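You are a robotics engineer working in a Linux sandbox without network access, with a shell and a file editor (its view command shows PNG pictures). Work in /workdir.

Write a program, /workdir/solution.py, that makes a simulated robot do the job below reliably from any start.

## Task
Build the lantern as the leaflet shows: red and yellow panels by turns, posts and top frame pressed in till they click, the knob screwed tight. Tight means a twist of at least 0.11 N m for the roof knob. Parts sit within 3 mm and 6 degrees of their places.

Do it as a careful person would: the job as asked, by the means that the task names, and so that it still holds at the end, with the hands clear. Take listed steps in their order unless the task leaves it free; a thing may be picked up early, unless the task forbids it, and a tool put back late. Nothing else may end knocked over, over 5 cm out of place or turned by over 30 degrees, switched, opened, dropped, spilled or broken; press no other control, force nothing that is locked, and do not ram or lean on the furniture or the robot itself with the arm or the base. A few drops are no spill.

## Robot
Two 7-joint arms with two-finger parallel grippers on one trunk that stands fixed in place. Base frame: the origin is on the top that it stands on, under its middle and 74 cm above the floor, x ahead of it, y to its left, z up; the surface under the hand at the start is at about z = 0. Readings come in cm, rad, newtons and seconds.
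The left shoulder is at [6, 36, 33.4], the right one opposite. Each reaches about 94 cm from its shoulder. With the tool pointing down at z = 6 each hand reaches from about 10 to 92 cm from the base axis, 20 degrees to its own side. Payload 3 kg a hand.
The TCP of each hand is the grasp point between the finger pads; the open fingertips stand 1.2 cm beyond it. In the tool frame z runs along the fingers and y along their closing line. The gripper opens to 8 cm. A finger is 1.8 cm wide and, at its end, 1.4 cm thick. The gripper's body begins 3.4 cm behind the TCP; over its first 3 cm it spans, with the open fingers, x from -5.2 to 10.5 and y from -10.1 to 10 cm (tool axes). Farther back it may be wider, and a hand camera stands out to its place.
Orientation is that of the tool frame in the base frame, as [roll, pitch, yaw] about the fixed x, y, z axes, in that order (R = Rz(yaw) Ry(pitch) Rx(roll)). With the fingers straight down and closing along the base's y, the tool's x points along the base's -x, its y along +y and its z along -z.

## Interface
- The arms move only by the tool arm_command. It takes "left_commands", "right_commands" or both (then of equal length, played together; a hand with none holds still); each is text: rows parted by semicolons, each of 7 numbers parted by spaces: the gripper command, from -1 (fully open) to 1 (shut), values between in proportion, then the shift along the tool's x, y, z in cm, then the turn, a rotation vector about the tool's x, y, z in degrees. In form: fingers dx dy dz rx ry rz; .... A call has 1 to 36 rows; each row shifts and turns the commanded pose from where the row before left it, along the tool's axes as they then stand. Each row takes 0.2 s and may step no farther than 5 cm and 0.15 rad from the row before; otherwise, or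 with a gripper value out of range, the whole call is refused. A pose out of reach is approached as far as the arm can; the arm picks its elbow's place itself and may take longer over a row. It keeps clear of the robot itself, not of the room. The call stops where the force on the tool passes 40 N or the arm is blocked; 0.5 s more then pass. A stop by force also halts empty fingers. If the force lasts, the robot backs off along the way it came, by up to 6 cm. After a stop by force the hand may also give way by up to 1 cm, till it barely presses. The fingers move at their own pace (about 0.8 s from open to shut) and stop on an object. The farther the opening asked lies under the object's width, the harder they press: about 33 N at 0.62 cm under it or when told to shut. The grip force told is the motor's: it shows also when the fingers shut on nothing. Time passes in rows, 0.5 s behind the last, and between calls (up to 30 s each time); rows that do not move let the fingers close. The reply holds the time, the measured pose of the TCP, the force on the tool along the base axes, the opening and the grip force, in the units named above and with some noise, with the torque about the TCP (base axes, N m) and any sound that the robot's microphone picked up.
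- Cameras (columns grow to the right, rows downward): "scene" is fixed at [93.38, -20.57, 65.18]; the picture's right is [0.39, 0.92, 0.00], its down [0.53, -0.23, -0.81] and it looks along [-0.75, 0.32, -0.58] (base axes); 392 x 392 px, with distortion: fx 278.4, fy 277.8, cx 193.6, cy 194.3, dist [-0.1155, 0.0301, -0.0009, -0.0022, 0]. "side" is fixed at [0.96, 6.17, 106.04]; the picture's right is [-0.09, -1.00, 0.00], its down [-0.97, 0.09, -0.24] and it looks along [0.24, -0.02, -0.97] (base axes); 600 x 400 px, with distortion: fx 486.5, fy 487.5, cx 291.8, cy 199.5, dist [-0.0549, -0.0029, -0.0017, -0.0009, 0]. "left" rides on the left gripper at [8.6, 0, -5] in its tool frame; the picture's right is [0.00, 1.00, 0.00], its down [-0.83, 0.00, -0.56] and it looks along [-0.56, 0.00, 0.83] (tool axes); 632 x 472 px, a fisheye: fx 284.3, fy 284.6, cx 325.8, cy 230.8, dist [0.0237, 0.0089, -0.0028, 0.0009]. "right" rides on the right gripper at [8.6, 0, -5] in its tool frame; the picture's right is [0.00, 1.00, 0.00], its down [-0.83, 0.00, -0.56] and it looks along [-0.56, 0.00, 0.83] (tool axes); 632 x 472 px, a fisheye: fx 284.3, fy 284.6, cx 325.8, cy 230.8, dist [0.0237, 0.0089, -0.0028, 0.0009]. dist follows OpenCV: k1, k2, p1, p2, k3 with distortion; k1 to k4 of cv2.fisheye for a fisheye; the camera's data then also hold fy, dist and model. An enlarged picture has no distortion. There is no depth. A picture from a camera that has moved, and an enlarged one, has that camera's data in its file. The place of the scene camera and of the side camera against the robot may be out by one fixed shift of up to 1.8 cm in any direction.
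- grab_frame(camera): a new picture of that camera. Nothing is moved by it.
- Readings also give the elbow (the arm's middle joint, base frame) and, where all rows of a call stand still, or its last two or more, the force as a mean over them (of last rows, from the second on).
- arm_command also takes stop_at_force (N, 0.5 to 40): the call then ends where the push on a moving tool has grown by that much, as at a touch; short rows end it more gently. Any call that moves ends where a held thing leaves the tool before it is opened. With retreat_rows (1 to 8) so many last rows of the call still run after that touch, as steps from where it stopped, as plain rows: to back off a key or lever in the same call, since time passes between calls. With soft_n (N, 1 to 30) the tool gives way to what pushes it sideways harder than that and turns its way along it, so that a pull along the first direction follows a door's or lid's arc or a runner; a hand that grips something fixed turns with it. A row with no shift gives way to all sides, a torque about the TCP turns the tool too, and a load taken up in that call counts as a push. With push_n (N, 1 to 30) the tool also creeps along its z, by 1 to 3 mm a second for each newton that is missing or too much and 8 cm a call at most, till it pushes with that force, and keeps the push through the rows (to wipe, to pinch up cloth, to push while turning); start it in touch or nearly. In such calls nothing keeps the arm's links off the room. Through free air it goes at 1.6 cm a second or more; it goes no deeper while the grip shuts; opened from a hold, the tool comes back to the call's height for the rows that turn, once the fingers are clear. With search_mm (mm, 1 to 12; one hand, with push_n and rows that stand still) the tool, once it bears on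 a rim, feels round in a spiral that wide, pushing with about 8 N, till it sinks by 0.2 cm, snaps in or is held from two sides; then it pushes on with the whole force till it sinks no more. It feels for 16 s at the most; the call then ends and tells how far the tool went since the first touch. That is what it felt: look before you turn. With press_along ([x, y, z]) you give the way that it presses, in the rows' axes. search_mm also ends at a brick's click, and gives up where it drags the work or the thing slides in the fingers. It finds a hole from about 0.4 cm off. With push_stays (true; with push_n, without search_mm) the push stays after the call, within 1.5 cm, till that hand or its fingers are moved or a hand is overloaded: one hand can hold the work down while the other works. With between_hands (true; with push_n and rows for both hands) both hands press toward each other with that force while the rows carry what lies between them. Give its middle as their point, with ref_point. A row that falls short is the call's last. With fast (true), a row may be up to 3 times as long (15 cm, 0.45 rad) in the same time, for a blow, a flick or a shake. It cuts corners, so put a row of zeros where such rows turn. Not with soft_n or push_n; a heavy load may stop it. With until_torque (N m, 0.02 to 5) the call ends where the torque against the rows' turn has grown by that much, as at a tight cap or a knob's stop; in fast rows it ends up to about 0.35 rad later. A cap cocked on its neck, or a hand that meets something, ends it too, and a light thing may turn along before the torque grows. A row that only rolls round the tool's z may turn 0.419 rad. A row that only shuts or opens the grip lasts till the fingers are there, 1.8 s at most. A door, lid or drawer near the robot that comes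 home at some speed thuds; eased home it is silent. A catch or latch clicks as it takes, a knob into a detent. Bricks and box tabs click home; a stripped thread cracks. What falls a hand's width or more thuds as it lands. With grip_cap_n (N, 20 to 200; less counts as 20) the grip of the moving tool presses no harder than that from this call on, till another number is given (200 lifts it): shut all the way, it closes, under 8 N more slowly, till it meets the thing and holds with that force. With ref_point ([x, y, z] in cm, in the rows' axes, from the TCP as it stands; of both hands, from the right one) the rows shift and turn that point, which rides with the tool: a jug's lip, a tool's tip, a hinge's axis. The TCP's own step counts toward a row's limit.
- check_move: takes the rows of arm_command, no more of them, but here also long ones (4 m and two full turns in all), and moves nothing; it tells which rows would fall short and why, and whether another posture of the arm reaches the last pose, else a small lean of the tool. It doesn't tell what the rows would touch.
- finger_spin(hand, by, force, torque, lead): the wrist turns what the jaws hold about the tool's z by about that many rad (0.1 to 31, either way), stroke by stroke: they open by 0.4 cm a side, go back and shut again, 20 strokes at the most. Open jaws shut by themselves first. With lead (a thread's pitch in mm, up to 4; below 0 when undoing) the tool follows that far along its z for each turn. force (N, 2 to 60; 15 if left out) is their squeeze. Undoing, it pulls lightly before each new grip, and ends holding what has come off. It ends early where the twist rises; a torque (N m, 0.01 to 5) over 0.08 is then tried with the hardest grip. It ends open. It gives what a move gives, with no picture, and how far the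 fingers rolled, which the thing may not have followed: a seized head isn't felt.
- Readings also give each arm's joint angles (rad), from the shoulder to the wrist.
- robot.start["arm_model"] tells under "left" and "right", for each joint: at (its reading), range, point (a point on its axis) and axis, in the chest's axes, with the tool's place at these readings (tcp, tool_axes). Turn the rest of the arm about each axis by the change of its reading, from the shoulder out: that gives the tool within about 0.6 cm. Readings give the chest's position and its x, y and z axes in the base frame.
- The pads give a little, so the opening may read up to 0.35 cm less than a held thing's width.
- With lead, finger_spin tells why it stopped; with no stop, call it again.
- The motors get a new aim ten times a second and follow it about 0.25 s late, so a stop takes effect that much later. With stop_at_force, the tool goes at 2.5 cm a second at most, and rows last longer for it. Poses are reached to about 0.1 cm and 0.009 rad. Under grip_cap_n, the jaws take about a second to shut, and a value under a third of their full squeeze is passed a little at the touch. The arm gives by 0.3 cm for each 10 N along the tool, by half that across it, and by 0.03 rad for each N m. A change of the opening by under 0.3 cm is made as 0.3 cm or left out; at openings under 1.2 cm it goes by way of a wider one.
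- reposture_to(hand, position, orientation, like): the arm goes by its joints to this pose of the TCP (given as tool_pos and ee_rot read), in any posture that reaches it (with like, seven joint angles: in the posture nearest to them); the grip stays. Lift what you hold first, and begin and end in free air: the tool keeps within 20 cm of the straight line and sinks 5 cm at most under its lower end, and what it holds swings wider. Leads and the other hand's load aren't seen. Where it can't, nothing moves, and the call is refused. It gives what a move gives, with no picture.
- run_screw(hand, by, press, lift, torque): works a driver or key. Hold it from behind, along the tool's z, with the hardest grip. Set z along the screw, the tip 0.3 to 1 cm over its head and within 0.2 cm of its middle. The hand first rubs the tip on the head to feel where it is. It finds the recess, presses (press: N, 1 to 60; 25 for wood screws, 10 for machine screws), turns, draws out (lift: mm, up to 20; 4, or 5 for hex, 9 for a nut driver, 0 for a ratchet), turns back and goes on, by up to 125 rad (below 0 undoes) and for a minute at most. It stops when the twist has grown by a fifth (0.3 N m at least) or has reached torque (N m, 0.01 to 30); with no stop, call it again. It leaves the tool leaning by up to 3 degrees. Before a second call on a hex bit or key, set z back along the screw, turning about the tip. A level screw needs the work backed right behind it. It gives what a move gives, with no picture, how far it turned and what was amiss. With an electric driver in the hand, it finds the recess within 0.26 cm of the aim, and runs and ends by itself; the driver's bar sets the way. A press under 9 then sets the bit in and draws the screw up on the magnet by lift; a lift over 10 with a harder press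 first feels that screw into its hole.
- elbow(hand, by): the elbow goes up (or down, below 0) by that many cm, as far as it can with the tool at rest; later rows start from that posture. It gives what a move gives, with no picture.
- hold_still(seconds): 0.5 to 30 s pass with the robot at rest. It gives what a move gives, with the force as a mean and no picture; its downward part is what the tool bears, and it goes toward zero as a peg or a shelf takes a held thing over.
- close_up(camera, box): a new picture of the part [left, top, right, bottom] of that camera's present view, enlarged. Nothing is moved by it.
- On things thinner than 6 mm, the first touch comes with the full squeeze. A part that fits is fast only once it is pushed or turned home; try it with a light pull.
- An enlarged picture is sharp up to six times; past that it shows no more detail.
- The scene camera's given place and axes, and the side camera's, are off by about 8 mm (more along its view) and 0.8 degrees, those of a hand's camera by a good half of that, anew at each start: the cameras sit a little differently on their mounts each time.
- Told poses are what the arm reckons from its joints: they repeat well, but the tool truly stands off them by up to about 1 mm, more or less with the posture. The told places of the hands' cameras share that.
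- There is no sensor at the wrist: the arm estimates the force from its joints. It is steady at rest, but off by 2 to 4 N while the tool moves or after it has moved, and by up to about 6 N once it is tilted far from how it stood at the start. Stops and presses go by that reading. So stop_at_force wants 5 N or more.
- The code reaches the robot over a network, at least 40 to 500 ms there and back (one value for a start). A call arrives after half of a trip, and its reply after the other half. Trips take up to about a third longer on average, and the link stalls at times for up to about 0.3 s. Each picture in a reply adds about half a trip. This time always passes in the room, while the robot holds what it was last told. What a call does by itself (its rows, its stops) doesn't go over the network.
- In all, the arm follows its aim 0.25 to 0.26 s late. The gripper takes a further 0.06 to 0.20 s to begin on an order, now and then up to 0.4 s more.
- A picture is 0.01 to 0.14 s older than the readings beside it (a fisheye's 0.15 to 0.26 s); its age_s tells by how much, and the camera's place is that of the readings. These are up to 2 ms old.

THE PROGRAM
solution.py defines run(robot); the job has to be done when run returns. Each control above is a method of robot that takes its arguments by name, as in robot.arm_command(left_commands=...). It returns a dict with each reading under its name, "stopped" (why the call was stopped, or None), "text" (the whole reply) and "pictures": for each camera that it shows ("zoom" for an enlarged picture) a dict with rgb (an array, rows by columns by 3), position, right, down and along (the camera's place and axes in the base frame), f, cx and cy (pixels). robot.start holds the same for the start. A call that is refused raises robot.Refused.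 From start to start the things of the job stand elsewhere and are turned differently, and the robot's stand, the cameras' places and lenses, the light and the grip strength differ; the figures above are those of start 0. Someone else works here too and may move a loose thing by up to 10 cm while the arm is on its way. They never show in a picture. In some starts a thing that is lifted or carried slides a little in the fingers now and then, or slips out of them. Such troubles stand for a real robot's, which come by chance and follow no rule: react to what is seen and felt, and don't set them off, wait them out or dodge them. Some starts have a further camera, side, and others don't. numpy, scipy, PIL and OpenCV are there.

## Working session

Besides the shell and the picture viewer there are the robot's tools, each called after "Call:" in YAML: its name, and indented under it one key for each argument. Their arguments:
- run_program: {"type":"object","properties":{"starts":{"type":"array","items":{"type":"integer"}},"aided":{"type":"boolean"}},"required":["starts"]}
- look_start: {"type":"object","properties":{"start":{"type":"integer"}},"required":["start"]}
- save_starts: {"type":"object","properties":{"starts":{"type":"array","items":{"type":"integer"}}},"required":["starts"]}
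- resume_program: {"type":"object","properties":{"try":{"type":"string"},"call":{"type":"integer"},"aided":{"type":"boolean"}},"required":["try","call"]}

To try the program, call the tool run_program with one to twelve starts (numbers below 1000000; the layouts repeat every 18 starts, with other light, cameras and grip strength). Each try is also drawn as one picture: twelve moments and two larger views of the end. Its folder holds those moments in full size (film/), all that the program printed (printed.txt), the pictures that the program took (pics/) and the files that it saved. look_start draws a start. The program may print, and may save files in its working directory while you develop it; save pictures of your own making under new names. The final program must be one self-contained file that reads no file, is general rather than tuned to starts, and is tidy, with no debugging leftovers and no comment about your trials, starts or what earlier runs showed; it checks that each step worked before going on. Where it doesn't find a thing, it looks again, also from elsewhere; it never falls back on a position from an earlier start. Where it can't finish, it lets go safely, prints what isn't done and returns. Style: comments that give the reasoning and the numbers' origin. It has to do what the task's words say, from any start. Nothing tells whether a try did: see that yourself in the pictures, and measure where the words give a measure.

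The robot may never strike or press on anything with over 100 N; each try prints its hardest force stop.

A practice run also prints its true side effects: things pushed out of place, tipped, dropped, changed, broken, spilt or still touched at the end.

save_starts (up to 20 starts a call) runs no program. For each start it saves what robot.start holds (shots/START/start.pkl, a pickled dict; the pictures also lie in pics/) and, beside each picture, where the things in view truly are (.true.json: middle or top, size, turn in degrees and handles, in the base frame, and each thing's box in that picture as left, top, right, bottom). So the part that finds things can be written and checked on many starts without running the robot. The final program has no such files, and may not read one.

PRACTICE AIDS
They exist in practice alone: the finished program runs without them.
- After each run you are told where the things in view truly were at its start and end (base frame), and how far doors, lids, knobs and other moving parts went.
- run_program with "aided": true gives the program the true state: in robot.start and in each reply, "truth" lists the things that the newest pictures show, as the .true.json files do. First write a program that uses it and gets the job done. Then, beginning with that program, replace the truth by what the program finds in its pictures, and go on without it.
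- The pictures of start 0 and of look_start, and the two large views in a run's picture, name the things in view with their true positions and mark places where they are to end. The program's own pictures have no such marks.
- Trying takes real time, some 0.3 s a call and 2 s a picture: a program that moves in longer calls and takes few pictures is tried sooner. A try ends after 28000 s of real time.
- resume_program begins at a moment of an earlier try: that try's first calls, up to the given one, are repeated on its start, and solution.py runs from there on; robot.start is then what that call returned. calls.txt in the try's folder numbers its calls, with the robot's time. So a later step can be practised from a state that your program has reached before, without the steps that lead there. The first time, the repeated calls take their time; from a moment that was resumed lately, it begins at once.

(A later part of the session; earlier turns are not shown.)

```bash
cd /workdir && sed -n 1,330p src/6_planner.py
```

```text
# ------------------------------------------------------------------------------------------------
# Choosing arms, grips and routes
# ------------------------------------------------------------------------------------------------

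class Unfinished(Exception):
    """The job can't go on."""


class Setback(Exception):
    """A step went wrong, and is to be tried again after a new look."""


# One way to move a part: the arm, the tool's pose at the pick, the part's pose in the tool frame,
# the part's width and the jaws' opening, the part's pose at the goal, and its seat on the base
# (None if it is only set down).
Way = namedtuple("Way", "arm tool hold width opening goal seat")

LOOK_DISTANCE = 7.0     # a part is measured from this far before its grip
RUN_UP = 10.0           # from this far back along its fingers, a hand that nudges a panel can rise past the roof
FINGER_ROOM = 0.6       # beside the part, for each open finger
CRUISE = 26.0           # at this height a held post passes over the standing ones, and the fingers over the knob


def in_the_open(pose):
    """Whether the hand is clear of the pedestals however it turns."""
    return pose[0, 3] > 28 or abs(pose[1, 3]) > 62


def crowding(gap, least, ample):
    """A cost that is 0 with an ample gap, rises to 3 at the least allowed, and is infinite below."""
    return np.where(gap < least, np.inf, 3 * np.clip((ample - gap) / (ample - least), 0, 1) ** 2)


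def unlikeness(one, other):
    """How far two tool poses are apart, in rad and dm."""
    return length(step_between(one, other) * [0.1, 0.1, 0.1, 1, 1, 1])


def squared(pose):
    """A lying round part's pose, spun about its own axis till its y is level."""
    if abs(pose[2, 2]) > 0.9:
        return pose
    level = unit(np.cross(UP, pose[:3, 2]))
    out = pose.copy()
    out[:3, :2] = np.c_[np.cross(level, pose[:3, 2]), level]
    return out


class Planner:
    def __init__(self, arms, table):
        self.arms, self.table = arms, table
        self.busy = set(arms)       # the arms that aren't parked

    def obstacles(self, *without):
        """Things that have been seen only from afar may stand 0.5 cm off."""
        return np.vstack([MAST, self.table.racks] + [thing.spheres + [0, 0, 0, 0.5 * (not thing.known)]
                                                     for thing in self.table.things if thing not in without])

    def costs(self, arm, tools, width, obstacles):
        """How awkward each tool pose is; infinite where it can't be taken."""
        costs = np.full(len(tools), np.inf)
        keep = np.flatnonzero((tools[:, 2, 2] < 0.1)
                              & (lowest(tools, width) > self.table.floor(tools[:, :3, 3]) - 0.03))
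        if not len(keep):
            return costs
        strain, _, links = arm.postures(tools[keep])
        # The robot keeps its wrists about 18 cm from its pedestals' axes.
        clear = cdist(links[:, :3].reshape(-1, 3), PEDESTALS[:, :3]).reshape(len(keep), -1).min(1)
        strain += 3 * np.clip((23 - clear) / 6, 0, 1.6) ** 2
        strain += crowding(pedestal_room(tools[keep]), -0.2, 2.5) + crowding(hand_gaps(tools[keep], width, PEDESTALS), 0.3, 1.5)
        strain += 0.04 * np.maximum(0, length(tools[keep, :2, 3] - arm.shoulder[:2]) - 45)
        keep, links, strain = (values[np.isfinite(strain)] for values in (keep, links, strain))
        if not len(keep):
            return costs
        tall = obstacles[obstacles[:, 2] > 4]
        room = (cdist(links.reshape(-1, 3), tall[:, :3]) - tall[:, 3]).min(1).reshape(len(keep), -1)
        room = np.minimum(room, links[..., 2] - 1.5).min(1) - 6.0       # the links' radius
        lean = np.arccos(np.clip(-tools[keep, 2, 2], -1, 1))
        costs[keep] = (strain + 1.0 * lean ** 2 + 1.0 * lean + crowding(room, 0.0, 5.0)
                       + crowding(hand_gaps(tools[keep], width, obstacles), 0.15, 1.3))
        return costs

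    # ---- routes. A load is a (thing, way) pair, or None for an empty hand.

    def room_along(self, poses, load):
        """The least gap on a path for the hand and for its load."""
        poses = subdivided(poses, 3, 10)
        thing, way = load or (None, None)
        obstacles = np.vstack([self.obstacles(thing), PEDESTALS])
        gaps = [hand_gaps(poses, way.width if load else OPEN, obstacles).min(), pedestal_room(poses).min() + 2]
        if load:
            gaps += [sphere_gap(moved_balls(pose @ way.hold, thing.kind.spheres), obstacles) for pose in poses]
        return min(gaps)

    def ways_out(self, arm, pose, height, load=None):
        """Paths from the pose up and out into the open, where the hand is free to turn; the
        roomiest first. Beside a pedestal the hand may have to rise only a little, or to back off
        along its fingers, so as to pass under the shoulder. And a wrist that rises past its own
        shoulder folds the elbow up to its stop, unless the flange keeps 33 cm from it."""
        paths, flange = [], -20.7 * pose[:3, 2]
        for rise, back in ((height, 0), (11, 0), (3, 9), (7, 0), (3, 0), (3, 4), (0, 4), (0, 0))[:6 if load else 8]:
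            lifted = raised(pose, np.clip(height - pose[2, 3], 0, rise))
            clear = lifted @ shift(0, 0, -back)
            x, y, z = clear[:3, 3]
            y = arm.side * np.clip(arm.side * y, -18, 66)
            unfolded = arm.shoulder[0] - flange[0] + np.sqrt(max(0, 33 ** 2 - (y + flange[1] - arm.shoulder[1]) ** 2))
            outside = clear.copy()
            outside[:3, 3] = min(52, max(x, 32, unfolded * (height >= CRUISE))), y, max(z, height)
            paths.append([lifted, clear, outside] if back else [lifted, outside])
            if height < CRUISE or in_the_open(pose) and x > unfolded - 3:
                return paths
        rooms = np.array([min(3.0, self.room_along(path, load)) for path in paths])
        return [paths[k] for k in np.argsort(-rooms, kind="stable")[:5] if rooms[k] > min(0.8, rooms.max() - 0.1)]

    def routes(self, arm, start, goal, load=None):
        """Yields routes at the least height that keeps clear of everything on the way across."""
        roll = arm.reading("joint angles")[6] if np.allclose(start, arm.pose) else None

        def through(out, back):
            return [*out, *arm.swing(out[-1], back[-1], roll), *back[-2::-1], goal]

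        if load:
            # It is carried low where there is room, so that it doesn't fall far if it slips out.
            thing, way = load
            hang = max(end[2, 3] - apply(end @ way.hold, thing.kind.spheres[:, :3])[:, 2].min() for end in (start, goal))
            for height in (height for height in (hang + 6.5, hang + 11.5) if height < CRUISE):
                path = through(*(self.ways_out(arm, end, height, load)[0] for end in (start, goal)))
                if self.room_along(path[:-1], load) > 1.5 and np.isfinite(
                        self.costs(arm, subdivided(path[:-1], 6, 20), way.width, self.obstacles(thing))).all():
                    yield path
                    break
        for height in (CRUISE, 32, 40):
            outs, backs = (self.ways_out(arm, end, height, load) for end in (start, goal))
            if self.room_along([outs[0][-1], *arm.swing(outs[0][-1], backs[0][-1], roll)], load) > 2.0:
                break
        for i, j in sorted(np.ndindex(len(outs), len(backs)), key=sum)[:8]:
            yield through(outs[i], backs[j])

    def route(self, arm, goal, load=None):
        """The first route from where the arm stands that the robot confirms, or None."""
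        return next((path for path in self.routes(arm, arm.pose, goal, load) if arm.reaches(path)), None)

    def withdraw(self, arm, height=CRUISE, load=None):
        """Takes the hand up into the open; if no other way is free, then back the way it came."""
        for _ in range(4):
            outs = self.ways_out(arm, arm.pose, height, load)
            if arm.way_back and length(arm.way_back[0][:3, 3] - arm.pose[:3, 3]) < 10:
                outs.append(arm.way_back)
            out = next((out for out in outs if arm.reaches(out)), None)
            if out and not arm.follow(out) or not self.work_loose(arm, load):
                return

    def work_loose(self, arm, load):
        """For an arm that is caught between its own limits: of the short moves in all directions,
        makes the one that gains the most room from the shoulders. Returns whether there was one."""
        def freedom(path):
            points = apply(path[-1], np.outer([0, -20.7], UP))
            return np.hypot(points[:, 0] - 6, np.abs(points[:, 1]) - 36).sum() + 0.5 * points[0, 2]

        start = arm.pose
        paths = [[raised(start, rise), shift(*step) @ raised(start, rise)] for rise in (0, 2.5)
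                 for step in np.vstack([circle(size, slope * size, 8) for size in (4, 9) for slope in (-0.5, 0, 0.6)])]
        least = min(0.5, self.room_along([start, start], load) - 0.1)
        for path in sorted(paths, key=freedom, reverse=True)[:60]:
            if path[-1][2, 3] > min(start[2, 3] - 0.1, 12) and self.room_along(path, load) > least and arm.reaches(path):
                note("LOOSE", arm.name, describe(start), describe(path[-1]))  #DEV
                arm.follow(path, stop_at_force=12)
                return True
        return False

    def untwist(self, arm, load=None):
        """Brings a wandered elbow back up. That swings the hand, so it is done high over the table."""
        self.withdraw(arm, 40, load)
        if arm.pose[2, 3] > 37:
            pose = arm.pose if load else downward(heading(arm.pose[:3, 3] - arm.shoulder))
            pose[:3, 3] = 42, arm.pose[1, 3], 40
            arm.reposture(pose)
        note("UNTWIST", arm.name, describe(arm.pose), arm.reading("joint angles"))  #DEV

    def park(self, arm):
        """Swings the arm out to its own side, where it leaves the whole table to the other."""
        place = shift(14, 76 * arm.side, 38) @ downward(80 * arm.side)
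        self.withdraw(arm, 38)
        if arm.pose[2, 3] > 35:
            arm.reposture(place)
        if not arm.is_at(place):
            self.travel(arm, place)
        self.busy.remove(arm)

    def use(self, arm):
        """Parks the other arm, and draws this one out of a tight place. Arms with a load stay."""
        for other in self.arms:
            if other is not arm and other in self.busy and not other.shut:
                self.park(other)
        if arm in self.busy and not arm.shut:
            if not in_the_open(arm.pose):
                self.withdraw(arm)
            if arm.twisted:
                note("twisted", arm.reading("joint angles"))  #DEV
                self.untwist(arm)

    def travel(self, arm, goal, load=None):
        path = self.route(arm, goal, load)
        stopped = arm.follow(path) if path else "out of reach"
        if stopped == "out of reach":
            note("REPOSTURE", arm.link.readings["text"][:200])  #DEV
            self.untwist(arm, load)
            path = self.route(arm, goal, load)
            stopped = arm.follow(path) if path else stopped
        note("travel", arm.name, describe(goal), step_between(arm.pose, goal), stopped, "via z%.0f" % max(p[2, 3] for p in path or [goal]))  #DEV
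        if stopped or not arm.is_at(goal):
            raise Setback(f"the {arm.name} arm didn't get through")
        outside = [k for k, pose in enumerate(path) if in_the_open(pose)]
        arm.way_back = [] if in_the_open(goal) else path[max(outside, default=0):][::-1]

    def go(self, arm, goal):
        self.use(arm)
        self.busy.add(arm)
        self.travel(arm, goal)

    def aside(self, arm, tool, step, held=None):
        """The tool pose moved by the level part of the step or by its opposite, whichever is easier."""
        sides = np.array([shift(*way * length(step) * unit(step * [1, 1, 0])) @ tool for way in (-1, 1)])
        costs = self.costs(arm, sides, OPEN, self.obstacles(held))
        return sides[np.argmin(np.minimum(costs, 50) + 0.02 * length(sides[:, :3, 3] - arm.shoulder))]

    def lookout(self, thing, way):
        """Where the hand stands to measure the thing: straight before its grip, or beside that
        place if the thing is edge-on or hidden from there."""
        look = backed(way.tool, LOOK_DISTANCE)
        eye = (look @ way.arm.camera)[:3, 3]
        if thing.kind.facing(thing.pose, eye) < 0.5:
            return self.aside(way.arm, look, 5 * thing.pose[:3, 1])
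        if hidden(eye, thing.spheres[:, :3], self.table.spheres(thing) + [0, 0, 0, 0.1]).mean() > 0.8:
            return self.aside(way.arm, look, 8 * look[:3, 1])
        return look

    def overlooking(self, arm, tool, rise):
        """A leaning hand's camera looks past what lies under it. So that hand rises, to lift its
        load over the posts, and stands back till the lantern is well within its picture."""
        for back in range(0, 21, 3):
            pose = shift(*(rise * (back > 0) * UP - back * unit(tool[:3, 2] * [1, 1, 0]))) @ tool
            x, _, z = (inverse(pose) @ self.table.lantern.pose)[:3, 3] - arm.camera[:3, 3]
            if tool[2, 2] < -0.9 or 3 < np.degrees(np.arctan2(-x, z)) < 55:
                break
        return pose

    def first_reachable(self, options, run_up=0.0):
        """Goes to the cheapest of (cost, arm, tool pose) that the robot can reach, or to so far
        before it. Poses like a refused one are passed over. Returns the arm and the pose."""
        refused = []
        for cost, arm, tool in sorted(options, key=lambda option: option[0]):
            if not np.isfinite(cost) or len(refused) == 16:
                break
            if all(other is not arm or unlikeness(tool, pose) > 0.3 for other, pose in refused):
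                self.use(arm)
                before = tool @ shift(0, 0, -run_up)
                if any(arm.reaches([*path, tool]) for path in self.routes(arm, arm.pose, before)):
                    note("FIRST", round(cost, 1), len(refused), arm.name, describe(tool))  #DEV
                    self.go(arm, before)
                    return arm, tool
                note(" first?", round(cost, 1), arm.name, describe(tool), arm.link.readings["text"][:170])  #DEV
                refused.append((arm, tool))
        raise Setback("no hand gets there")

    def go_and_see(self, thing, earlier=(), holder=None):
        """Brings a hand camera to where it sees the thing freely, from another side than the earlier
        views, and returns its arm. If one arm holds the thing, the other looks from its own side."""
        sight = unit(np.array([-0.35, 0.0, 1.0]))       # in the tool frame; it passes the fingers
        near = (24 if holder else 16) + np.ptp(thing.spheres[:, :3], axis=0).max()
        tools = np.array([downward(yaw, pitch) for yaw in range(0, 360, 30) for pitch in (-15, 0, 20, 45, 65)] * 2)
        distances = np.repeat([near, near + 10], len(tools) // 2)
        eyes = thing.middle - distances[:, None] * (tools[:, :3, :3] @ sight)
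        tools[:, :3, 3] = eyes - tools[:, :3, :3] @ self.arms[0].camera[:3, 3]
        obstacles = np.vstack([self.obstacles(), holder.spheres if holder else NO_BALLS])
        blockers = np.vstack([self.obstacles(thing), PEDESTALS, holder.spheres if holder else NO_BALLS])
        blockers = blockers[length(blockers[:, :3] - thing.middle) < near + 20]
        costs = 12 * np.array([hidden(eye, thing.spheres[:, :3], blockers).mean() for eye in eyes])
        costs += 0.1 * (distances - near) + 10 * (1 - thing.kind.facing(thing.pose, eyes))
        costs += crowding(hand_gaps(tools, OPEN, obstacles), 2.5, 5.0)
        for view in earlier:
            costs += [0.15 * max(0, 40 - angle_between(eye - thing.middle, view.eye - thing.middle)) for eye in eyes]
        if holder:
            costs[holder.side * (thing.middle[1] - tools[:, 1, 3]) < 12] = np.inf
        options = []
        for arm in (arm for arm in self.arms if arm is not holder):
            total = costs + self.costs(arm, tools, OPEN, obstacles) + (arm not in self.busy)
            options += [(cost, arm, tool) for cost, tool in zip(total, tools)]
        return self.first_reachable(options)[0]

    def go_and_see_lean(self, slot, earlier):
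        """Brings a hand camera to a place, other than the earlier ones, from which a panel of the
        finished lantern shows slantwise and under the roof's edge. Returns its arm."""
        lantern, obstacles = self.table.lantern, self.obstacles()
        panel, blockers = lantern.pose @ slot, np.vstack([self.obstacles(lantern), PEDESTALS, self.around(slot)])
        points = apply(panel, lattice([-1.9, 1.9], [0], [2, 4, 6, 8, 10]))
        # The camera may be rolled, and have the panel anywhere from 10 to 40 degrees off the fingers' direction.
        aims = np.array([turn("z", roll) @ turn("y", off) @ shift(*-self.arms[0].camera[:3, 3])
                         for roll in range(0, 360, 30) for off in (10, 40)])
        tools, costs = [], []
        for slant, pitch, distance in lattice([-54, -46, -38, 38, 46, 54], [45, 58, 70, 82], [17, 23, 30]):
            sight = shift(*points.mean(0)) @ downward(heading(-panel[:3, 1]) + slant, pitch) @ shift(0, 0, -distance)
            eye = sight[:3, 3]
            # How far the edges that show move across the picture as the panel leans.
            plain = length(points[~hidden(eye, points, blockers), 2]) * np.sin(np.radians(abs(slant))) / distance
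            tools += list(sight @ aims)
            costs += [2 / (plain + 0.01) + 3 * sum(length(eye - view.eye) < 8 for view in earlier)] * len(aims)
        tools = np.array(tools)
        costs += crowding(hand_gaps(tools, OPEN, obstacles), 1.5, 4.0)
        tools, costs = tools[costs < 20], costs[costs < 20]
        options = []
        for arm in self.arms:
            total = costs + self.costs(arm, tools, OPEN, obstacles) + (arm not in self.busy)
            options += [(cost, arm, tool) for cost, tool in zip(total, tools)]
        return self.first_reachable(options)[0]

    def around(self, slot):
        """The lantern's spheres, but for those of the panel in this slot."""
        return moved_balls(self.table.lantern.pose, self.table.lantern.kind.without(slot).spheres)

    def go_to_nudge(self, slot, lean):
        """Brings a hand before a panel. Returns its arm, and the tool pose in which one of the open
        fingers has pushed the panel to this inward lean. There is little room between roof, leaflet
        and mast, so many poses are tried."""
        face = self.table.lantern.pose @ slot @ turn("x", -lean) @ shift(0, -0.15)
        inward, obstacles = face[:3, 1], np.vstack([self.obstacles(self.table.lantern), self.around(slot)])
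        # Swing, pitch and roll of the hand, and where on the panel it pushes. Lower down it would shove the lantern.
        draws = RANDOM.uniform([-55, 38, -35, -0.8, 5.0], [55, 70, 35, 0.8, 7.0], (4000, 5))
        tools = np.array([downward(heading(-inward) + swing, pitch) @ turn("z", roll + 180 * (k % 4 == 0))
```

```bash
cd /workdir && sed -n 330,600p src/6_planner.py
```

```text
        tools = np.array([downward(heading(-inward) + swing, pitch) @ turn("z", roll + 180 * (k % 4 == 0))
                          for k, (swing, pitch, roll, _, _) in enumerate(draws)])
        corners = apply(tools, lattice([-0.9, 0.9], [-OPEN / 2 - 1.4, OPEN / 2 + 1.4], [1.2]))
        leading = corners[np.arange(len(tools)), np.argmax(corners @ inward, 1)]
        tools[:, :3, 3] = apply(face, np.c_[draws[:, 3], np.zeros(len(draws)), draws[:, 4]]) - leading
        tools = tools[hand_gaps(tools, OPEN, obstacles) > 0.15]
        options = []
        for arm in self.arms:
            costs = np.max([self.costs(arm, tools @ shift(0, 0, -back), OPEN, obstacles) for back in (0, RUN_UP)], axis=0)
            options += [(cost + (arm not in self.busy), arm, tool) for cost, tool in zip(costs, tools)]
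        return self.first_reachable(options, RUN_UP)

    # ---- grips and goals

    def picks(self, thing, *without):
        """Ways to take the thing, with their costs; they have no goal yet."""
        kind, obstacles = thing.kind, self.obstacles(thing, *without)
        if isinstance(kind, Panel) and abs(thing.pose[2, 1]) > 0.9:
            # A flat panel is only 0.3 cm thick, so the fingertips may touch what it lies on.
            obstacles[obstacles[:, 2] + obstacles[:, 3] < thing.middle[2] + 0.4, 3] -= 0.45
        pose, fallen = thing.pose if kind.period else squared(thing.pose), thing.pose[2, 2] < 0.9
        # A light part that lies free turns into line as the jaws close, so they may come askew.
        slews = (0, -15, 15, -30, 30) if kind in (KNOB, POST) and abs(pose[2, 2]) < 0.3 else (0,)
        # What lies on another thing may leave the fingertips only 0.3 cm to go past its middle.
        depths = (np.inf, 0.3) if fallen and kind.small else (np.inf,)
        found = []
        for grip, slew, depth in itertools.product(kind.grips + (kind.spare_grips if fallen else []), slews, depths):
            opening = min(OPEN, max(1.4, grip.width + 2 * FINGER_ROOM + 0.06 * abs(slew)))
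            turned = shift(*thing.middle) @ turn("z", slew) @ shift(*-thing.middle) @ pose
            spun = np.array([turned @ turn("z", spin) @ grip.frame for spin in grip.spins])
            tilts = np.array([downward(0, tilt) for tilt in range(-180, 180, 10 if in_the_open(pose) else 5)])
            tools = (spun @ tilts[:, None]).reshape(-1, 4, 4)
            # A low part is taken as deep as the top under it lets the fingertips go; a flat one
            # with the fingertips on that top.
            floor = self.table.floor(tools[:, :3, 3])
            floor += 0.15 * (tools[:, 2, 3] > floor + 0.4)
            if tools[0, 2, 3] - depth < floor[0] + 0.2 and np.isfinite(depth):
                continue
            lift = np.maximum(0, np.maximum(floor, tools[:, 2, 3] - depth) - lowest(tools, opening))
            tools[:, 2, 3] += lift
            slant = np.abs(tools[:, 2, 1])
            fits = np.flatnonzero((lift < 1.4) & (slant < (0.75 if kind.period else 0.35)) & (tools[:, 2, 2] < 0.1))
            fits = fits[hand_gaps(tools[fits], opening, thing.spheres) > 0.1]
            if not len(fits):
                continue
            gaps = [hand_gaps(np.array([backed(tool, distance) for tool in tools[fits]]), opening, obstacles)
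                    for distance in (2.0, 4.5, LOOK_DISTANCE)]
            on_the_way = crowding(np.min(gaps, axis=0), 0.15, 0.6)
            for arm in self.arms:
                costs = np.full(len(tools), np.inf)
                costs[fits] = self.costs(arm, tools[fits], opening, obstacles) + on_the_way
                costs += grip.cost + 5 * lift + 5 * slant + abs(slew) / 12 + 0.3 * (arm not in self.busy)
                for row in np.arange(len(tools)).reshape(len(tilts), -1):
                    found += [(costs[k], Way(arm, tools[k], inverse(tools[k]) @ turned, grip.width, opening, None, None))
                              for k in row[np.argsort(costs[row])[:4]] if np.isfinite(costs[k])]
        return found

    def goals(self, thing, seats):
        """Where the thing may go: groups of (cost, pose, seat), the cheapest first in each.
        Setting it down for a new grip costs extra."""
        kind, extra = thing.kind, 6.0 + 6 * thing.set_down
        spots = self.free_spots(thing) if kind.small else []
        upright = self.stand_goals(thing) if kind in self.table.stands else self.upright_goals(thing, spots)
        # A panel is laid down again only once it can then be stood up.
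        lying = [] if seats and self.at_rack_end(thing) else self.lying_goals(thing, spots)
        groups = [[(extra + cost, pose, None) for cost, pose in sorted(group, key=lambda goal: goal[0])]
                  for group in (upright, lying)]
        return [group for group in ([(0.0, self.table.lantern.pose @ seat, seat) for seat in seats], *groups) if group]

    def at_rack_end(self, thing):
        """A panel that lies flat is stood up by a hand that leans far, and that has room only at
        the rack's far end. Returns what stands there, if the thing is such a panel."""
        if isinstance(thing.kind, Panel) and not self.table.racked(thing):
            end = max(self.table.stands[thing.kind], key=lambda stand: stand[0, 3])
            return next((other for other in self.table.things if self.table.racked(other)
                         and length(other.pose[:3, 3] - end[:3, 3]) < 1.2), None)
        return None

    def stand_goals(self, thing):
        """The rack's free places. Those farthest from the robot leave the most grips open."""
        stands, others = sorted(self.table.stands[thing.kind], key=lambda stand: -stand[0, 3]), self.table.spheres()
        if self.table.racked(thing) and any(other.pose[2, 2] < 0.9 for other in self.table.of(RED) + self.table.of(YELLOW)):
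            del stands[0]       # kept for the fallen panel
        free = [stand for stand in stands if sphere_gap(moved_balls(stand, thing.kind.spheres), others) > 0.3]
        return [(0.7 * k, stand) for k, stand in enumerate(free)]

    def upright_goals(self, thing, spots):
        """Standing it on a free spot is of use if it doesn't stand now, or stands elsewhere. The
        knob rights itself from 20 degrees, as it would tip only from 33."""
        leans = [(0, 0)] + [(lean, yaw) for lean in (10, 20) for yaw in ALL_ROUND if thing.kind is KNOB]
        return [(lean / 10, shift(*spot) @ shift(0, 0, 0.86 * np.sin(np.radians(lean))) @ turn("z", yaw) @ turn("y", lean))
                for spot in spots if thing.pose[2, 2] < 0.9 or length((spot - thing.middle)[:2]) > 10
                for lean, yaw in leans]

    def lying_goals(self, thing, spots):
        """What is upside down has to lie first; anything else is laid down only as a last resort.
        It is laid so that a hand that leans over its top end by 45 degrees can take it up again."""
        kind, rise = thing.kind, thing.pose[2, 2]
        if rise > 0.9 and kind not in self.table.stands:
            return []
        poses = [shift(*spot) @ turn("z", yaw) @ kind.centred(rest)
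                 for spot in spots for yaw in range(0, 360, 30) for rest in kind.rests[1:]]
        poses = [pose for pose in poses if length(pose[:3, 3] - thing.pose[:3, 3]) > 4 or pose[:3, 2] @ thing.pose[:3, 2] < 0.7]
        if not poses:
            return []
        tools = np.array([shift(*(pose @ kind.grips[0].frame)[:2, 3], max(pose[2, 3], self.table.floor(pose[None, :3, 3])[0] + 1.6))
                          @ downward(heading(pose[:3, 2]), 45) for pose in poses])
        obstacles, rack = self.obstacles(thing), self.table.stands.get(kind)
        costs = np.min([self.costs(arm, tools, 5.6, obstacles) for arm in self.arms
                        if not rack or arm.side * rack[0][1, 3] > 0], axis=0)       # the one that reaches the rack
        costs += 4 if rise < -0.5 else 10 + 8 * max(rise, 0)
        return [(cost, pose) for cost, pose in zip(costs, poses)
                if np.isfinite(cost) and sphere_gap(moved_balls(pose, kind.spheres), obstacles) > 1]

    def free_spots(self, thing):
        """The roomiest flat spot before each arm and between the two, not so near to an arm that
        its elbow would have to fold."""
        spots = self.table.spots((16, 47), (-54, 55), 3)
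        spots = spots[length(np.abs(spots[:, :2]) - self.arms[0].shoulder[:2]) > 30]
        obstacles = self.obstacles(thing)
        room = cdist(spots[:, :2], obstacles[:, :2]) - obstacles[:, 3]
        merit = np.minimum(room.min(1), 7) + 0.3 * np.minimum(room[:, obstacles[:, 2] > 3].min(1), 20)
        merit -= 0.05 * length(np.abs(spots[:, :2]) - (40, 25))
        best = [np.argmax(np.where(np.abs(spots[:, 1] - y) <= 18, merit, -np.inf)) for y in (-36, 0, 36)]
        return [spots[k] for k in best if room[k].min() > 4]

    def places(self, thing, way, goals):
        """The way completed by each of the best goals of a group, with their costs."""
        kind, options = thing.kind, []
        spins = np.array([turn("z", spin) for spin in range(0, 360, kind.period or 15)])
        for cost, pose, seat in goals:
            # The jaws have to open level, or one of them would shove the part.
            slant = np.abs((pose @ spins @ inverse(way.hold))[:, 2, 1])
            level = slant < min(0.2, slant.min() + 0.03)
            options += [(cost, pose @ spin, None if seat is None else seat @ spin) for spin in spins[level]]
        if not options:
            return []
        poses = np.array([pose for _, pose, _ in options])
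        tools = poses @ inverse(way.hold)
        # The fingertips have to stay above the top. A part that is laid down may fall the last bit.
        lift = np.maximum(0, 0.1 + self.table.floor(tools[:, :3, 3]) - lowest(tools, way.width))
        poses[:, 2, 3] += lift
        costs = self.costs(way.arm, poses @ inverse(way.hold), max(1.4, way.width + 2 * FINGER_ROOM), self.obstacles(thing))
        costs += [cost for cost, _, _ in options] + np.where(lift > 1.1 * (poses[:, 2, 2] < 0.5), np.inf, 3 * lift)
        if kind is KNOB and options[0][2] is not None:
            costs[tools[:, 2, 2] > -0.996] = np.inf       # it is screwed on by turning about the tool's axis
        return [(costs[k], way._replace(goal=poses[k], seat=options[k][2]))
                for k in np.argsort(costs)[:4] if np.isfinite(costs[k])]

    def approach(self, thing, way):
        """A path to the way's pick that the robot confirms, or None."""
        self.use(way.arm)
        paths = (path + [backed(way.tool, LOOK_DISTANCE), way.tool]
                 for path in self.routes(way.arm, way.arm.pose, self.lookout(thing, way)))
        return next((path for path in paths if way.arm.reaches(path)), None)

    def delivers(self, thing, way, approach):
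        """Whether the robot can go on from the end of the approach to the way's goal."""
        tool = way.goal @ inverse(way.hold)
        paths = self.routes(way.arm, approach[-1], raised(tool, thing.kind.fitting.hover), (thing, way))
        return any(way.arm.reaches([*approach, *path, tool]) for path in paths)

    def choose(self, thing, seats):
        """The cheapest way to move the thing that the robot confirms, or None. Goals are worked out
        only for the picks that come to the front of the queue."""
        groups, order = self.goals(thing, seats), itertools.count()
        queue = [(cost + goals[0][0], next(order), 0, way, goals) for cost, way in self.picks(thing) for goals in groups]
        heapq.heapify(queue)
        refused = []        # tool poses that the robot can't reach; those like them are put off
        while queue and len(refused) < 40:
            cost, _, delay, way, goals = heapq.heappop(queue)
            arm, ends = way.arm, [way.tool] + ([] if way.goal is None else [way.goal @ inverse(way.hold)])
            apart = [unlikeness(end, pose) for other, pose in refused + 3 * thing.failed if other is arm for end in ends]
            doubt = 0.7 * sum(gap < 0.45 for gap in apart)
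            if min(apart, default=1) < 1e-6:
                continue
            if doubt > delay:
                heapq.heappush(queue, (cost + doubt - delay, next(order), doubt, way, goals))
            elif way.goal is None:
                for extra, whole in self.places(thing, way, goals):
                    heapq.heappush(queue, (cost - goals[0][0] + extra, next(order), delay, whole, None))
            else:
                approach = self.approach(thing, way)
                if approach and self.delivers(thing, way, approach):
                    note("WAY", round(cost, 1), arm.name, describe(way.tool), "->", describe(ends[1]), way.seat is not None, way.width)  #DEV
                    return way
                note(" way?", round(cost, 1), arm.name, describe(way.tool), "->", describe(ends[1]), bool(approach), arm.link.readings["text"][:170])  #DEV
                refused.append((arm, ends[bool(approach)]))
        return None

    def in_the_way(self, thing):
        """A small part that has to move before the thing can, or None."""
        others = [other for other in self.table.things if other is not thing and other.kind.small]
        options = []
        for cost, way in sorted(self.picks(thing, *others), key=lambda option: option[0])[:80]:
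            path = np.array([backed(way.tool, distance) for distance in (0, 3.5, LOOK_DISTANCE)])
            blocking = [other for other in others if hand_gaps(path, way.opening, other.spheres).min() < 0.7]
            if blocking:
                options.append((cost + 5 * len(blocking), way, blocking))
        for _, way, blocking in sorted(options, key=lambda option: option[0])[:20]:
            if self.approach(thing, way):
                return min(blocking, key=lambda other: length(other.middle - thing.middle))
        return None

    def drag_steps(self, thing):
        """Level steps for a fallen part, the best first, with their costs: for what the part would
        run into, and for how hard it would be to take where it ends, however it has turned by then."""
        steps = np.vstack([circle(distance, 0, 16) for distance in (4, 7, 11, 15)])
        obstacles, along = self.obstacles(thing), heading(thing.pose[:3, 2])
        ends = (thing.middle + steps) * [1, 1, 0]
        ends[:, 2] = self.table.floor(ends) + 1.6
        tools = np.array([shift(*end) @ downward(along + swing + flip, pitch) for end in ends
                          for swing in (-25, 25) for flip in (0, 180) for pitch in (0, 45)])
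        grips = np.min([self.costs(arm, tools, 5.6, obstacles) for arm in self.arms], axis=0)
        costs = np.minimum(grips.reshape(len(steps), 2, -1).min(2), 10).mean(1) + 0.15 * length(steps)
        near = np.vstack([obstacles, PEDESTALS])
        near = near[length(near[:, :3] - thing.middle) < 32]
        touch = min(0, sphere_gap(thing.spheres, near))
        for k, step in enumerate(steps):
            gaps = [sphere_gap(thing.spheres + np.r_[part * step, 0], near)
                    for part in np.linspace(0, 1, 1 + int(length(step)))[1:]]
            costs[k] += 2 * np.maximum(0, touch - np.array(gaps)).sum() ** 0.5
        costs += thing.stuck * RANDOM.random(len(steps))        # so that what failed isn't just repeated
        return [(costs[k], steps[k]) for k in np.argsort(costs)[:10]]

    def choose_drag(self, thing):
        """The arm, the tool's pose on the thing and the step by which to drag it, or None."""
        # The fingertips go on its middle line, as they would tip it and slide off at an edge.
        spheres, points = thing.spheres, apply(thing.pose, np.outer([0.35, 0.7, 1, 1.3, 1.65], thing.kind.middle))
        for point in points:
            point[2] = spheres[length(spheres[:, :2] - point[:2]) < 1.0, 2:].sum(1).max(initial=point[2])
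        tools = np.array([shift(*point) @ downward(yaw, pitch) @ shift(0.9 * np.sign(pitch), 0, -1.2)
                          for point in points for yaw in range(0, 360, 15) for pitch in (0, 25, 45, 60)])
        obstacles = self.obstacles(thing)
        free = hand_gaps(np.array([backed(tool, LOOK_DISTANCE) for tool in tools]), OPEN, obstacles) > 0.3
        tools = tools[free & (hand_gaps(shift(0, 0, 2) @ tools, 0, thing.spheres) > 0.2)]
        options, steps = [], self.drag_steps(thing)
        for arm in self.arms:
            costs = self.costs(arm, tools, 0, obstacles)
            best = [k for k in np.argsort(costs)[:60] if np.isfinite(costs[k])]
            for cost, step in steps if best else ():
                later = np.max([self.costs(arm, shift(*part * step) @ tools[best], 0, obstacles)
                                for part in (0.25, 0.5, 0.75, 1)], axis=0)
                # Taken by its leading end, it trails behind the fingers.
                lead = (apply(tools[best], 1.2 * UP[None])[:, 0] - thing.middle) @ unit(step)
                totals = cost + 0.5 * np.maximum(costs[best], later) + 0.3 * np.abs(lead - 2)
                options += [(totals[k], arm, tools[best[k]], step) for k in np.argsort(totals)[:3]]
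        for cost, arm, tool, step in sorted(options, key=lambda option: option[0])[:20]:
            self.use(arm)
            end = shift(*step) @ tool
            if np.isfinite(cost) and any(arm.reaches([*path, tool, end, backed(end, LOOK_DISTANCE)])
                                         for path in self.routes(arm, arm.pose, backed(tool, LOOK_DISTANCE))):
                note("DRAG", round(cost, 1), arm.name, describe(tool), step)  #DEV
                return arm, tool, step
        return None

    def still_fits(self, thing, way):
        """Whether the hand has room at the goal with the hold as it has turned out."""
        tool = way.goal @ inverse(way.hold)
        return np.isfinite(self.costs(way.arm, tool[None], way.width + 0.4, self.obstacles(thing))[0])

    def choose_again(self, thing, way, seats):
        """A new goal for a thing that has shifted in the fingers."""
        options = [option for goals in self.goals(thing, seats) for option in self.places(thing, way, goals)]
        for _, whole in sorted(options, key=lambda option: option[0]):
            if self.delivers(thing, whole, [way.arm.pose]):
                return whole
        return None
```

```bash
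cd /workdir && cat src/5_arm.py
```

```text
# ------------------------------------------------------------------------------------------------
# The hand's shape, and the arms
# ------------------------------------------------------------------------------------------------

OPEN = 8.0
SHOULDER_HEIGHT = 33.4
# The robot's fixed parts: the two arm pedestals with their shoulders, and the mast with its foot
# and bracket.
PEDESTALS = np.vstack([balls(lattice([6], [-36, 36], np.arange(3, 36, 4)), 8.0), balls(lattice([1], [-36, 36], [3, 8]), 8.0),
                       balls(lattice([6], [-36, 36], [SHOULDER_HEIGHT - 2]), 12.1)])
MAST = np.vstack([balls(lattice([0], [0], [2, 3]), 5.6), balls(lattice([0], [0], [7]), 3.5),
                  balls(lattice(np.arange(-9, 3, 1.5), [-1.5, 1.5], [10]), 2.0),
                  balls(np.linspace([-2.4, 0, 12], [-9.3, 1.3, 60], 25), 3.0)])


def downward(yaw, pitch=0.0):
    """Fingers down and camera toward -x, then pitched so that the camera rises, then yawed."""
    return turn("z", yaw) @ turn("y", 180 + pitch)


def hand_boxes(width):
    """The hand as boxes in the tool frame: rows of middle and half size."""
    inner = width / 2
    spans = [(-1.7, 1.7, -10.2, 10.2, -5.0, -3.4), (-2.3, 2.3, -10.2, 10.2, -10.3, -5.0),      # palm
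             (-5.2, -2.3, -1.7, 1.7, -8.5, -4.5), (2.3, 7.5, -1.5, 1.5, -10.3, -6.5),          # bracket
             (7.5, 11.0, -1.5, 1.5, -8.5, -4.4), (-4.4, 4.4, -4.4, 4.4, -18.0, -10.3)]         # camera, flange
    for near, far, low, high in ((0.0, 1.4, -0.9, 1.2), (0.1, 2.0, -2.0, -0.9), (0.3, 2.6, -3.4, -2.0)):
        spans += [(-0.9, 0.9, inner + near, inner + far, low, high),
                  (-0.9, 0.9, -inner - far, -inner - near, low, high)]
    spans = np.array(spans, np.float32)
    return (spans[:, ::2] + spans[:, 1::2]) / 2, (spans[:, 1::2] - spans[:, ::2]) / 2


def finger_spheres(width):
    return np.array([[x, side * (width / 2 + out), z, 0.7] for side in (-1, 1) for x in (-0.35, 0.35)
                     for out, z in ((0.7, 0.6), (0.7, -0.3), (1.2, -1.2), (1.7, -2.1), (1.9, -3.0))])


def hand_gaps(tools, width, spheres):
    """For each tool pose the least distance from the hand to the spheres; at most 10."""
    gaps = np.full(len(tools), 10.0)
    for k in range(0, len(tools), 50):
        batch = tools[k:k + 50]
        near = spheres[(length(spheres[:, None, :3] - batch[:, :3, 3]).min(1) < 22 + spheres[:, 3])]
        if len(near):
            local = apply(inverse(batch), near[:, :3]).astype(np.float32)
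            for middle, half in zip(*hand_boxes(width)):
                outside = np.maximum(np.abs(local - middle) - half, 0)
                gaps[k:k + 50] = np.minimum(gaps[k:k + 50], (np.sqrt(np.einsum("ijk,ijk->ij", outside, outside))
                                                             - near[:, 3]).min(1))
    return gaps


def pedestal_room(tools):
    """How much nearer to its pedestals the robot would let the hand come. check_move shows that it
    keeps the palm 14.5 cm from their axes, and the camera 12.7 cm."""
    points = apply(tools, np.array([[0, -6, -5.1], [0, 0, -5.1], [0, 6, -5.1], [8.6, 0, -7.1]]))
    distances = np.hypot(points[..., 0] - 6, np.abs(points[..., 1]) - 36)
    return (np.where(points[..., 2] < 50, distances, 30) - [14.5, 14.5, 14.5, 12.7]).min(1)


def lowest(tools, width):
    """The height of the hand's lowest point."""
    middles, halves = hand_boxes(width)
    return (apply(tools, middles)[..., 2] - np.abs(tools[:, 2, :3]) @ halves.T).min(1)


def sphere_gap(these, those):
    if not len(these) or not len(those):
        return np.inf
    return (cdist(these[:, :3], those[:, :3]) - these[:, 3:] - those[:, 3]).min()


def raised(pose, height):
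    return shift(0, 0, height) @ pose


def backed(tool, distance):
    """The tool pose drawn back, halfway between straight up and along its fingers."""
    return shift(*distance * unit(UP - tool[:3, 2])) @ tool


def rows_through(poses, fingers):
    """The command rows that lead through the poses."""
    steps = [step_between(np.eye(4), inverse(a) @ b) for a, b in zip(poses, poses[1:])]
    return [" ".join(f"{v:.4f}" for v in (fingers, *step[:3], *np.degrees(step[3:]))) for step in steps]


class Link:
    """The line to the robot. It keeps the newest readings and counts the clicks heard."""

    def __init__(self, robot):
        self.robot, self.readings, self.clicks = robot, dict(robot.start), 0

    def call(self, control, **arguments):
        reply = getattr(self.robot, control)(**arguments)
        self.readings.update(reply)
        self.count = getattr(self, "count", 0) + 1; watch(control, arguments, reply)  #DEV
        if control != "check_move" and (reply["stopped"] or "heard" in reply["text"] or "reach" in reply["text"]): note("   !", self.count, control, [r[:110] for r in reply["text"].splitlines() if r.startswith(("stopped", "heard")) or "reach" in r])  #DEV
        self.clicks += any(row.startswith("heard") and ("snap" in row or "click" in row)
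                           for row in reply["text"].splitlines())
        return reply


class Arm:
    # Ranges (rad) of the joints that limit this job: shoulder lift, elbow, wrist pitch and roll.
    LIFT, ELBOW, PITCH, ROLL = 1.728, (0.105, 3.037), (-0.576, 3.124), (-3.648, 2.077)

    def __init__(self, link, name):
        self.link, self.name = link, name
        self.side = 1 if name == "left" else -1
        self.shoulder = np.array([6.0, 36.0 * self.side, SHOULDER_HEIGHT])
        self.fingers = -1.0
        self.way_back = []      # the poses by which it came into a tight place, last first
        self.mount, self.table = np.zeros(6), None
        self.lens = View(link.robot.start["pictures"][name], self.mount)
        self.camera = inverse(self.pose) @ self.lens.told

    def reading(self, name):
        return np.array(self.link.readings[f"{self.name}_{name}"], float)

    @property
    def pose(self):
        pose = shift(*self.reading("tool_pos"))
        pose[:3, :3] = Rotation.from_euler("xyz", self.reading("ee_rot")).as_matrix()
        return pose

    @property
    def width(self):
        return float(self.reading("gripper_width"))

    @property
    def shut(self):
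        return self.fingers == 1

    # ---- kinematics; the link lengths are those of robot.start["arm_model"]

    @property
    def spheres(self):
        """The arm as it stands, from the shoulder to the fingers."""
        flange = self.pose @ shift(0, 0, -20.7)
        wrist = flange @ turn("z", self.side * np.degrees(self.reading("joint angles")[6])) @ shift(8.8)
        bones = [self.shoulder, self.reading("elbow"), wrist[:3, 3], flange[:3, 3], apply(self.pose, -12 * UP[None])[0]]
        palm = apply(self.pose, np.vstack([lattice([0], [-8, -4, 0, 4, 8], [-6.5]), [[9, 0, -6.5], [0, 0, -2]]]))
        return np.vstack([balls(np.linspace(a, b, 6), 6.0) for a, b in zip(bones, bones[1:])]
                         + [balls(palm, 3.0), moved_balls(self.pose, finger_spheres(self.width))])

    def postures(self, tools):
        """The easiest posture for each tool pose: its strain (infinite if there is none), the
        wrist's roll, and points along the wrist and forearm. With the roll given, the other joints
        follow in closed form, so all rolls are tried."""
        rolls = np.linspace(*self.ROLL, 67)[1:-1]
        wrists = tools[:, None] @ np.array([shift(0, 0, -20.7) @ turn("z", self.side * np.degrees(roll)) @ shift(8.8)
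                                            for roll in rolls])
        axes, centres = wrists[..., :3, :3], wrists[..., :3, 3]
        x, y, z = np.einsum("nkij,nki->jnk", axes, self.shoulder - centres)
        upper, fore = np.hypot(8.25, 31.6), np.hypot(8.25, 38.4)
        with np.errstate(invalid="ignore"):
            elbow = (np.arctan(8.25 / 31.6) + np.arctan(8.25 / 38.4)
                     + np.arccos((x * x + y * y + z * z - upper ** 2 - fore ** 2) / (2 * upper * fore)))
            out = 8.25 * (1 - np.cos(elbow)) + 31.6 * np.sin(elbow)
            back = -8.25 * np.sin(elbow) - 31.6 * np.cos(elbow) - 38.4
            twist = -np.arcsin(y / out)
        pitch = (np.arctan2(out * np.cos(twist), back) - np.arctan2(x, z) + 1.5) % (2 * np.pi) - 1.5
        across = 8.25 * np.cos(twist)
        local = np.stack([across * np.cos(pitch) + 38.4 * np.sin(pitch), -8.25 * np.sin(twist),
                          across * np.sin(pitch) - 38.4 * np.cos(pitch)], -1)
        elbows = centres + np.einsum("nkij,nkj->nki", axes, local)
        rise = (elbows[..., 2] - SHOULDER_HEIGHT) / upper
        spare = np.minimum.reduce([self.ELBOW[1] - elbow, elbow - 0.6, pitch - self.PITCH[0], self.PITCH[1] - pitch,
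                                   np.broadcast_to(np.minimum(rolls - self.ROLL[0], self.ROLL[1] - rolls), x.shape),
                                   rise + 0.1])
        strain = 3 * np.clip(1 - spare / 0.4, 0, 1) ** 2 + 0.4 * twist ** 2 + 0.6 * (1 - rise)
        strain = np.where(spare > 0, strain, np.inf)
        best = np.arange(len(tools)), np.argmin(strain, 1)
        wrist, flange = centres[best], apply(tools, -20.7 * UP[None])[:, 0]
        links = [flange, (flange + wrist) / 2] + [wrist + part * (elbows[best] - wrist) for part in (0, 0.15, 0.3, 0.5)]
        return strain[best], rolls[best[1]], np.nan_to_num(np.stack(links, 1))

    def attitude(self, pose, roll):
        """The pose as position, lean and yaw. The yaw counts on past a half turn as the wrist's roll
        does, so that going straight between two attitudes never crosses the roll's end stop."""
        axis = np.cross(-UP, pose[:3, 2])
        lean = unit(axis) * np.radians(angle_between(-UP, pose[:3, 2]))
        yaw = heading(Rotation.from_rotvec(-lean).apply(-pose[:3, 0]))
        expected = heading(pose[:3, 3] - self.shoulder) + self.side * np.degrees(roll)
        return np.r_[pose[:3, 3], lean, expected + wrapped(yaw - expected)]

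    def swing(self, start, goal, roll=None):
        """Poses from start to goal, turning the way round that the wrist allows."""
        rolls = self.postures(np.array([start, goal]))[1]
        first, last = self.attitude(start, rolls[0] if roll is None else roll), self.attitude(goal, rolls[1])
        steps = 1 + int(max(abs(last[6] - first[6]) / 40, np.degrees(length(last[3:6] - first[3:6])) / 25))
        return [nudged(downward(key[6]), key[:6]) for key in np.linspace(first, last, steps + 1)[1:]]

    # ---- moving

    def reaches(self, path):
        """Asks the robot, whose own reckoning of its joints and its body has the last word."""
        try:
            rows = ";".join(rows_through([self.pose, *path], self.fingers))
            return "fall short" not in self.link.call("check_move", **{f"{self.name}_commands": rows})["text"]
        except self.link.robot.Refused:
            return False

    def follow(self, path, **options):
        """Goes through the poses; returns why it ended early, or None. The rows start from the
        measured pose, so each move also takes out the error that the one before left."""
        rows = rows_through(subdivided([self.pose, *path], 4.5, 7.5), self.fingers)
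        for k in range(0, len(rows), 36):
            reply = self.link.call("arm_command", **{f"{self.name}_commands": ";".join(rows[k:k + 36])}, **options)
            if reply["stopped"] or "out of reach" in reply["text"]:
                return reply["stopped"] or "out of reach"
        return None

    def roll_room(self):
        """How far the wrist can still roll clockwise, in degrees, keeping 40 from its end stop."""
        roll = self.reading("joint angles")[6]
        return np.degrees(roll - self.ROLL[0] if self.side > 0 else self.ROLL[1] - roll) - 40

    def roll(self, degrees, pace=22, pause=0, **options):
        """Rolls round the tool's axis by `pace` degrees a row, after a pause of so many rows.
        Returns how far the hand has turned clockwise, and whether it was stopped."""
        count, start = 1 + int(abs(degrees) / pace), heading(self.pose[:3, 0])
        rows = [f"{self.fingers:.4f} 0 0 0 0 0 {angle:.4f}" for angle in [0] * pause + [degrees / count] * count]
        reply = self.link.call("arm_command", **{f"{self.name}_commands": ";".join(rows)}, **options)
        return degrees / 2 + wrapped(start - heading(self.pose[:3, 0]) - degrees / 2), bool(reply["stopped"])

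    def snatch(self, distance):
        """Draws the hand back along its fingers in a single fast row."""
        row = f"{self.fingers:.4f} 0 0 {-distance:.4f} 0 0 0"
        self.link.call("arm_command", **{f"{self.name}_commands": row}, fast=True)

    def is_at(self, pose):
        error = step_between(self.pose, pose)
        return length(error[:3]) < 1.5 and length(error[3:]) < 0.1

    def settle(self, pose, within=0.035):
        """Joint friction leaves a move up to 0.1 cm aside. That repeats when the hand comes down
        the same way again, so it can be taken out, and stays out as the hand goes on down."""
        for _ in range(4):
            error = step_between(self.pose, pose)
            note("    settle", error)  #DEV
            if length(error[:2]) < within and length(error[3:]) < 0.006:
                break
            self.follow([raised(pose, 1.0), pose])

    @property
    def twisted(self):
        """Passing near its own shoulder, the arm swings its elbow out sideways and leaves it there."""
        return abs(self.reading("joint angles")[2]) > 0.6

    def reposture(self, pose):
        """Goes to the pose by the joints, ending with the elbow up. The hand has to be high in free air."""
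        facing = -self.side * np.radians(heading(pose[:3, 3] - self.shoulder))
        like = [facing, 0.0, 0.0, 2.3, 0.0, 1.0, self.postures(pose[None])[1][0]]
        try:
            self.link.call("reposture_to", hand=self.name, position=[float(v) for v in pose[:3, 3]],
                           orientation=[float(v) for v in Rotation.from_matrix(pose[:3, :3]).as_euler("xyz")],
                           like=[float(v) for v in like])
        except self.link.robot.Refused as refusal:
            print(f"The {self.name} arm keeps its posture: {refusal}")

    def rest(self):
        """A picture is up to 0.26 s older than its readings, so the arm must have come to rest."""
        self.link.call("hold_still", seconds=0.5)

    def set_width(self, width):
        self.fingers = 1 - width / 4
        self.follow([self.pose])

    # ---- looking

    def picture(self, reply, name, blockers):
        view = View(reply["pictures"][name], self.mount)
        self.link.pictures = getattr(self.link, "pictures", 0) + 1; view.number, view.truth, view.tool = self.link.pictures, reply.get("truth"), self.pose  #DEV
        view.blockers = np.vstack([moved_balls(self.pose, finger_spheres(self.width)), blockers])
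        view.palm = (self.pose @ turn("y", -68))[:3, 0]     # it begins 70 degrees from the fingers' direction
        return view

    def glance(self, blockers=NO_BALLS):
        return self.picture(self.link.call("grab_frame", camera=self.name), self.name, blockers)

    def zoom(self, points, blockers=NO_BALLS):
        """An enlarged picture that holds the points. It shows at most 50 px to the cm, as the
        models are true only to about 0.03 cm, and at most the sixfold size (a box of 105 px)."""
        local = apply(inverse(self.pose @ self.camera @ nudged(np.eye(4), self.mount)), points)
        pixels, size = self.lens.pixels(local), np.array(self.lens.rgb.shape[1::-1])
        low, high = np.clip(pixels.min(0), 0, size), np.clip(pixels.max(0), 0, size)
        finest = size[0] / 2 * self.lens.picture["f"] / length(local.mean(0)) / 50
        half = np.clip(max((high - low).max() / 2 + 15, finest), 53, 190)
        middle = np.clip((low + high) / 2, half, size - half)
        box = [int(v) for v in (*(middle - half), *(middle + half))]
        return self.picture(self.link.call("close_up", camera=self.name, box=box), "zoom", blockers)
```

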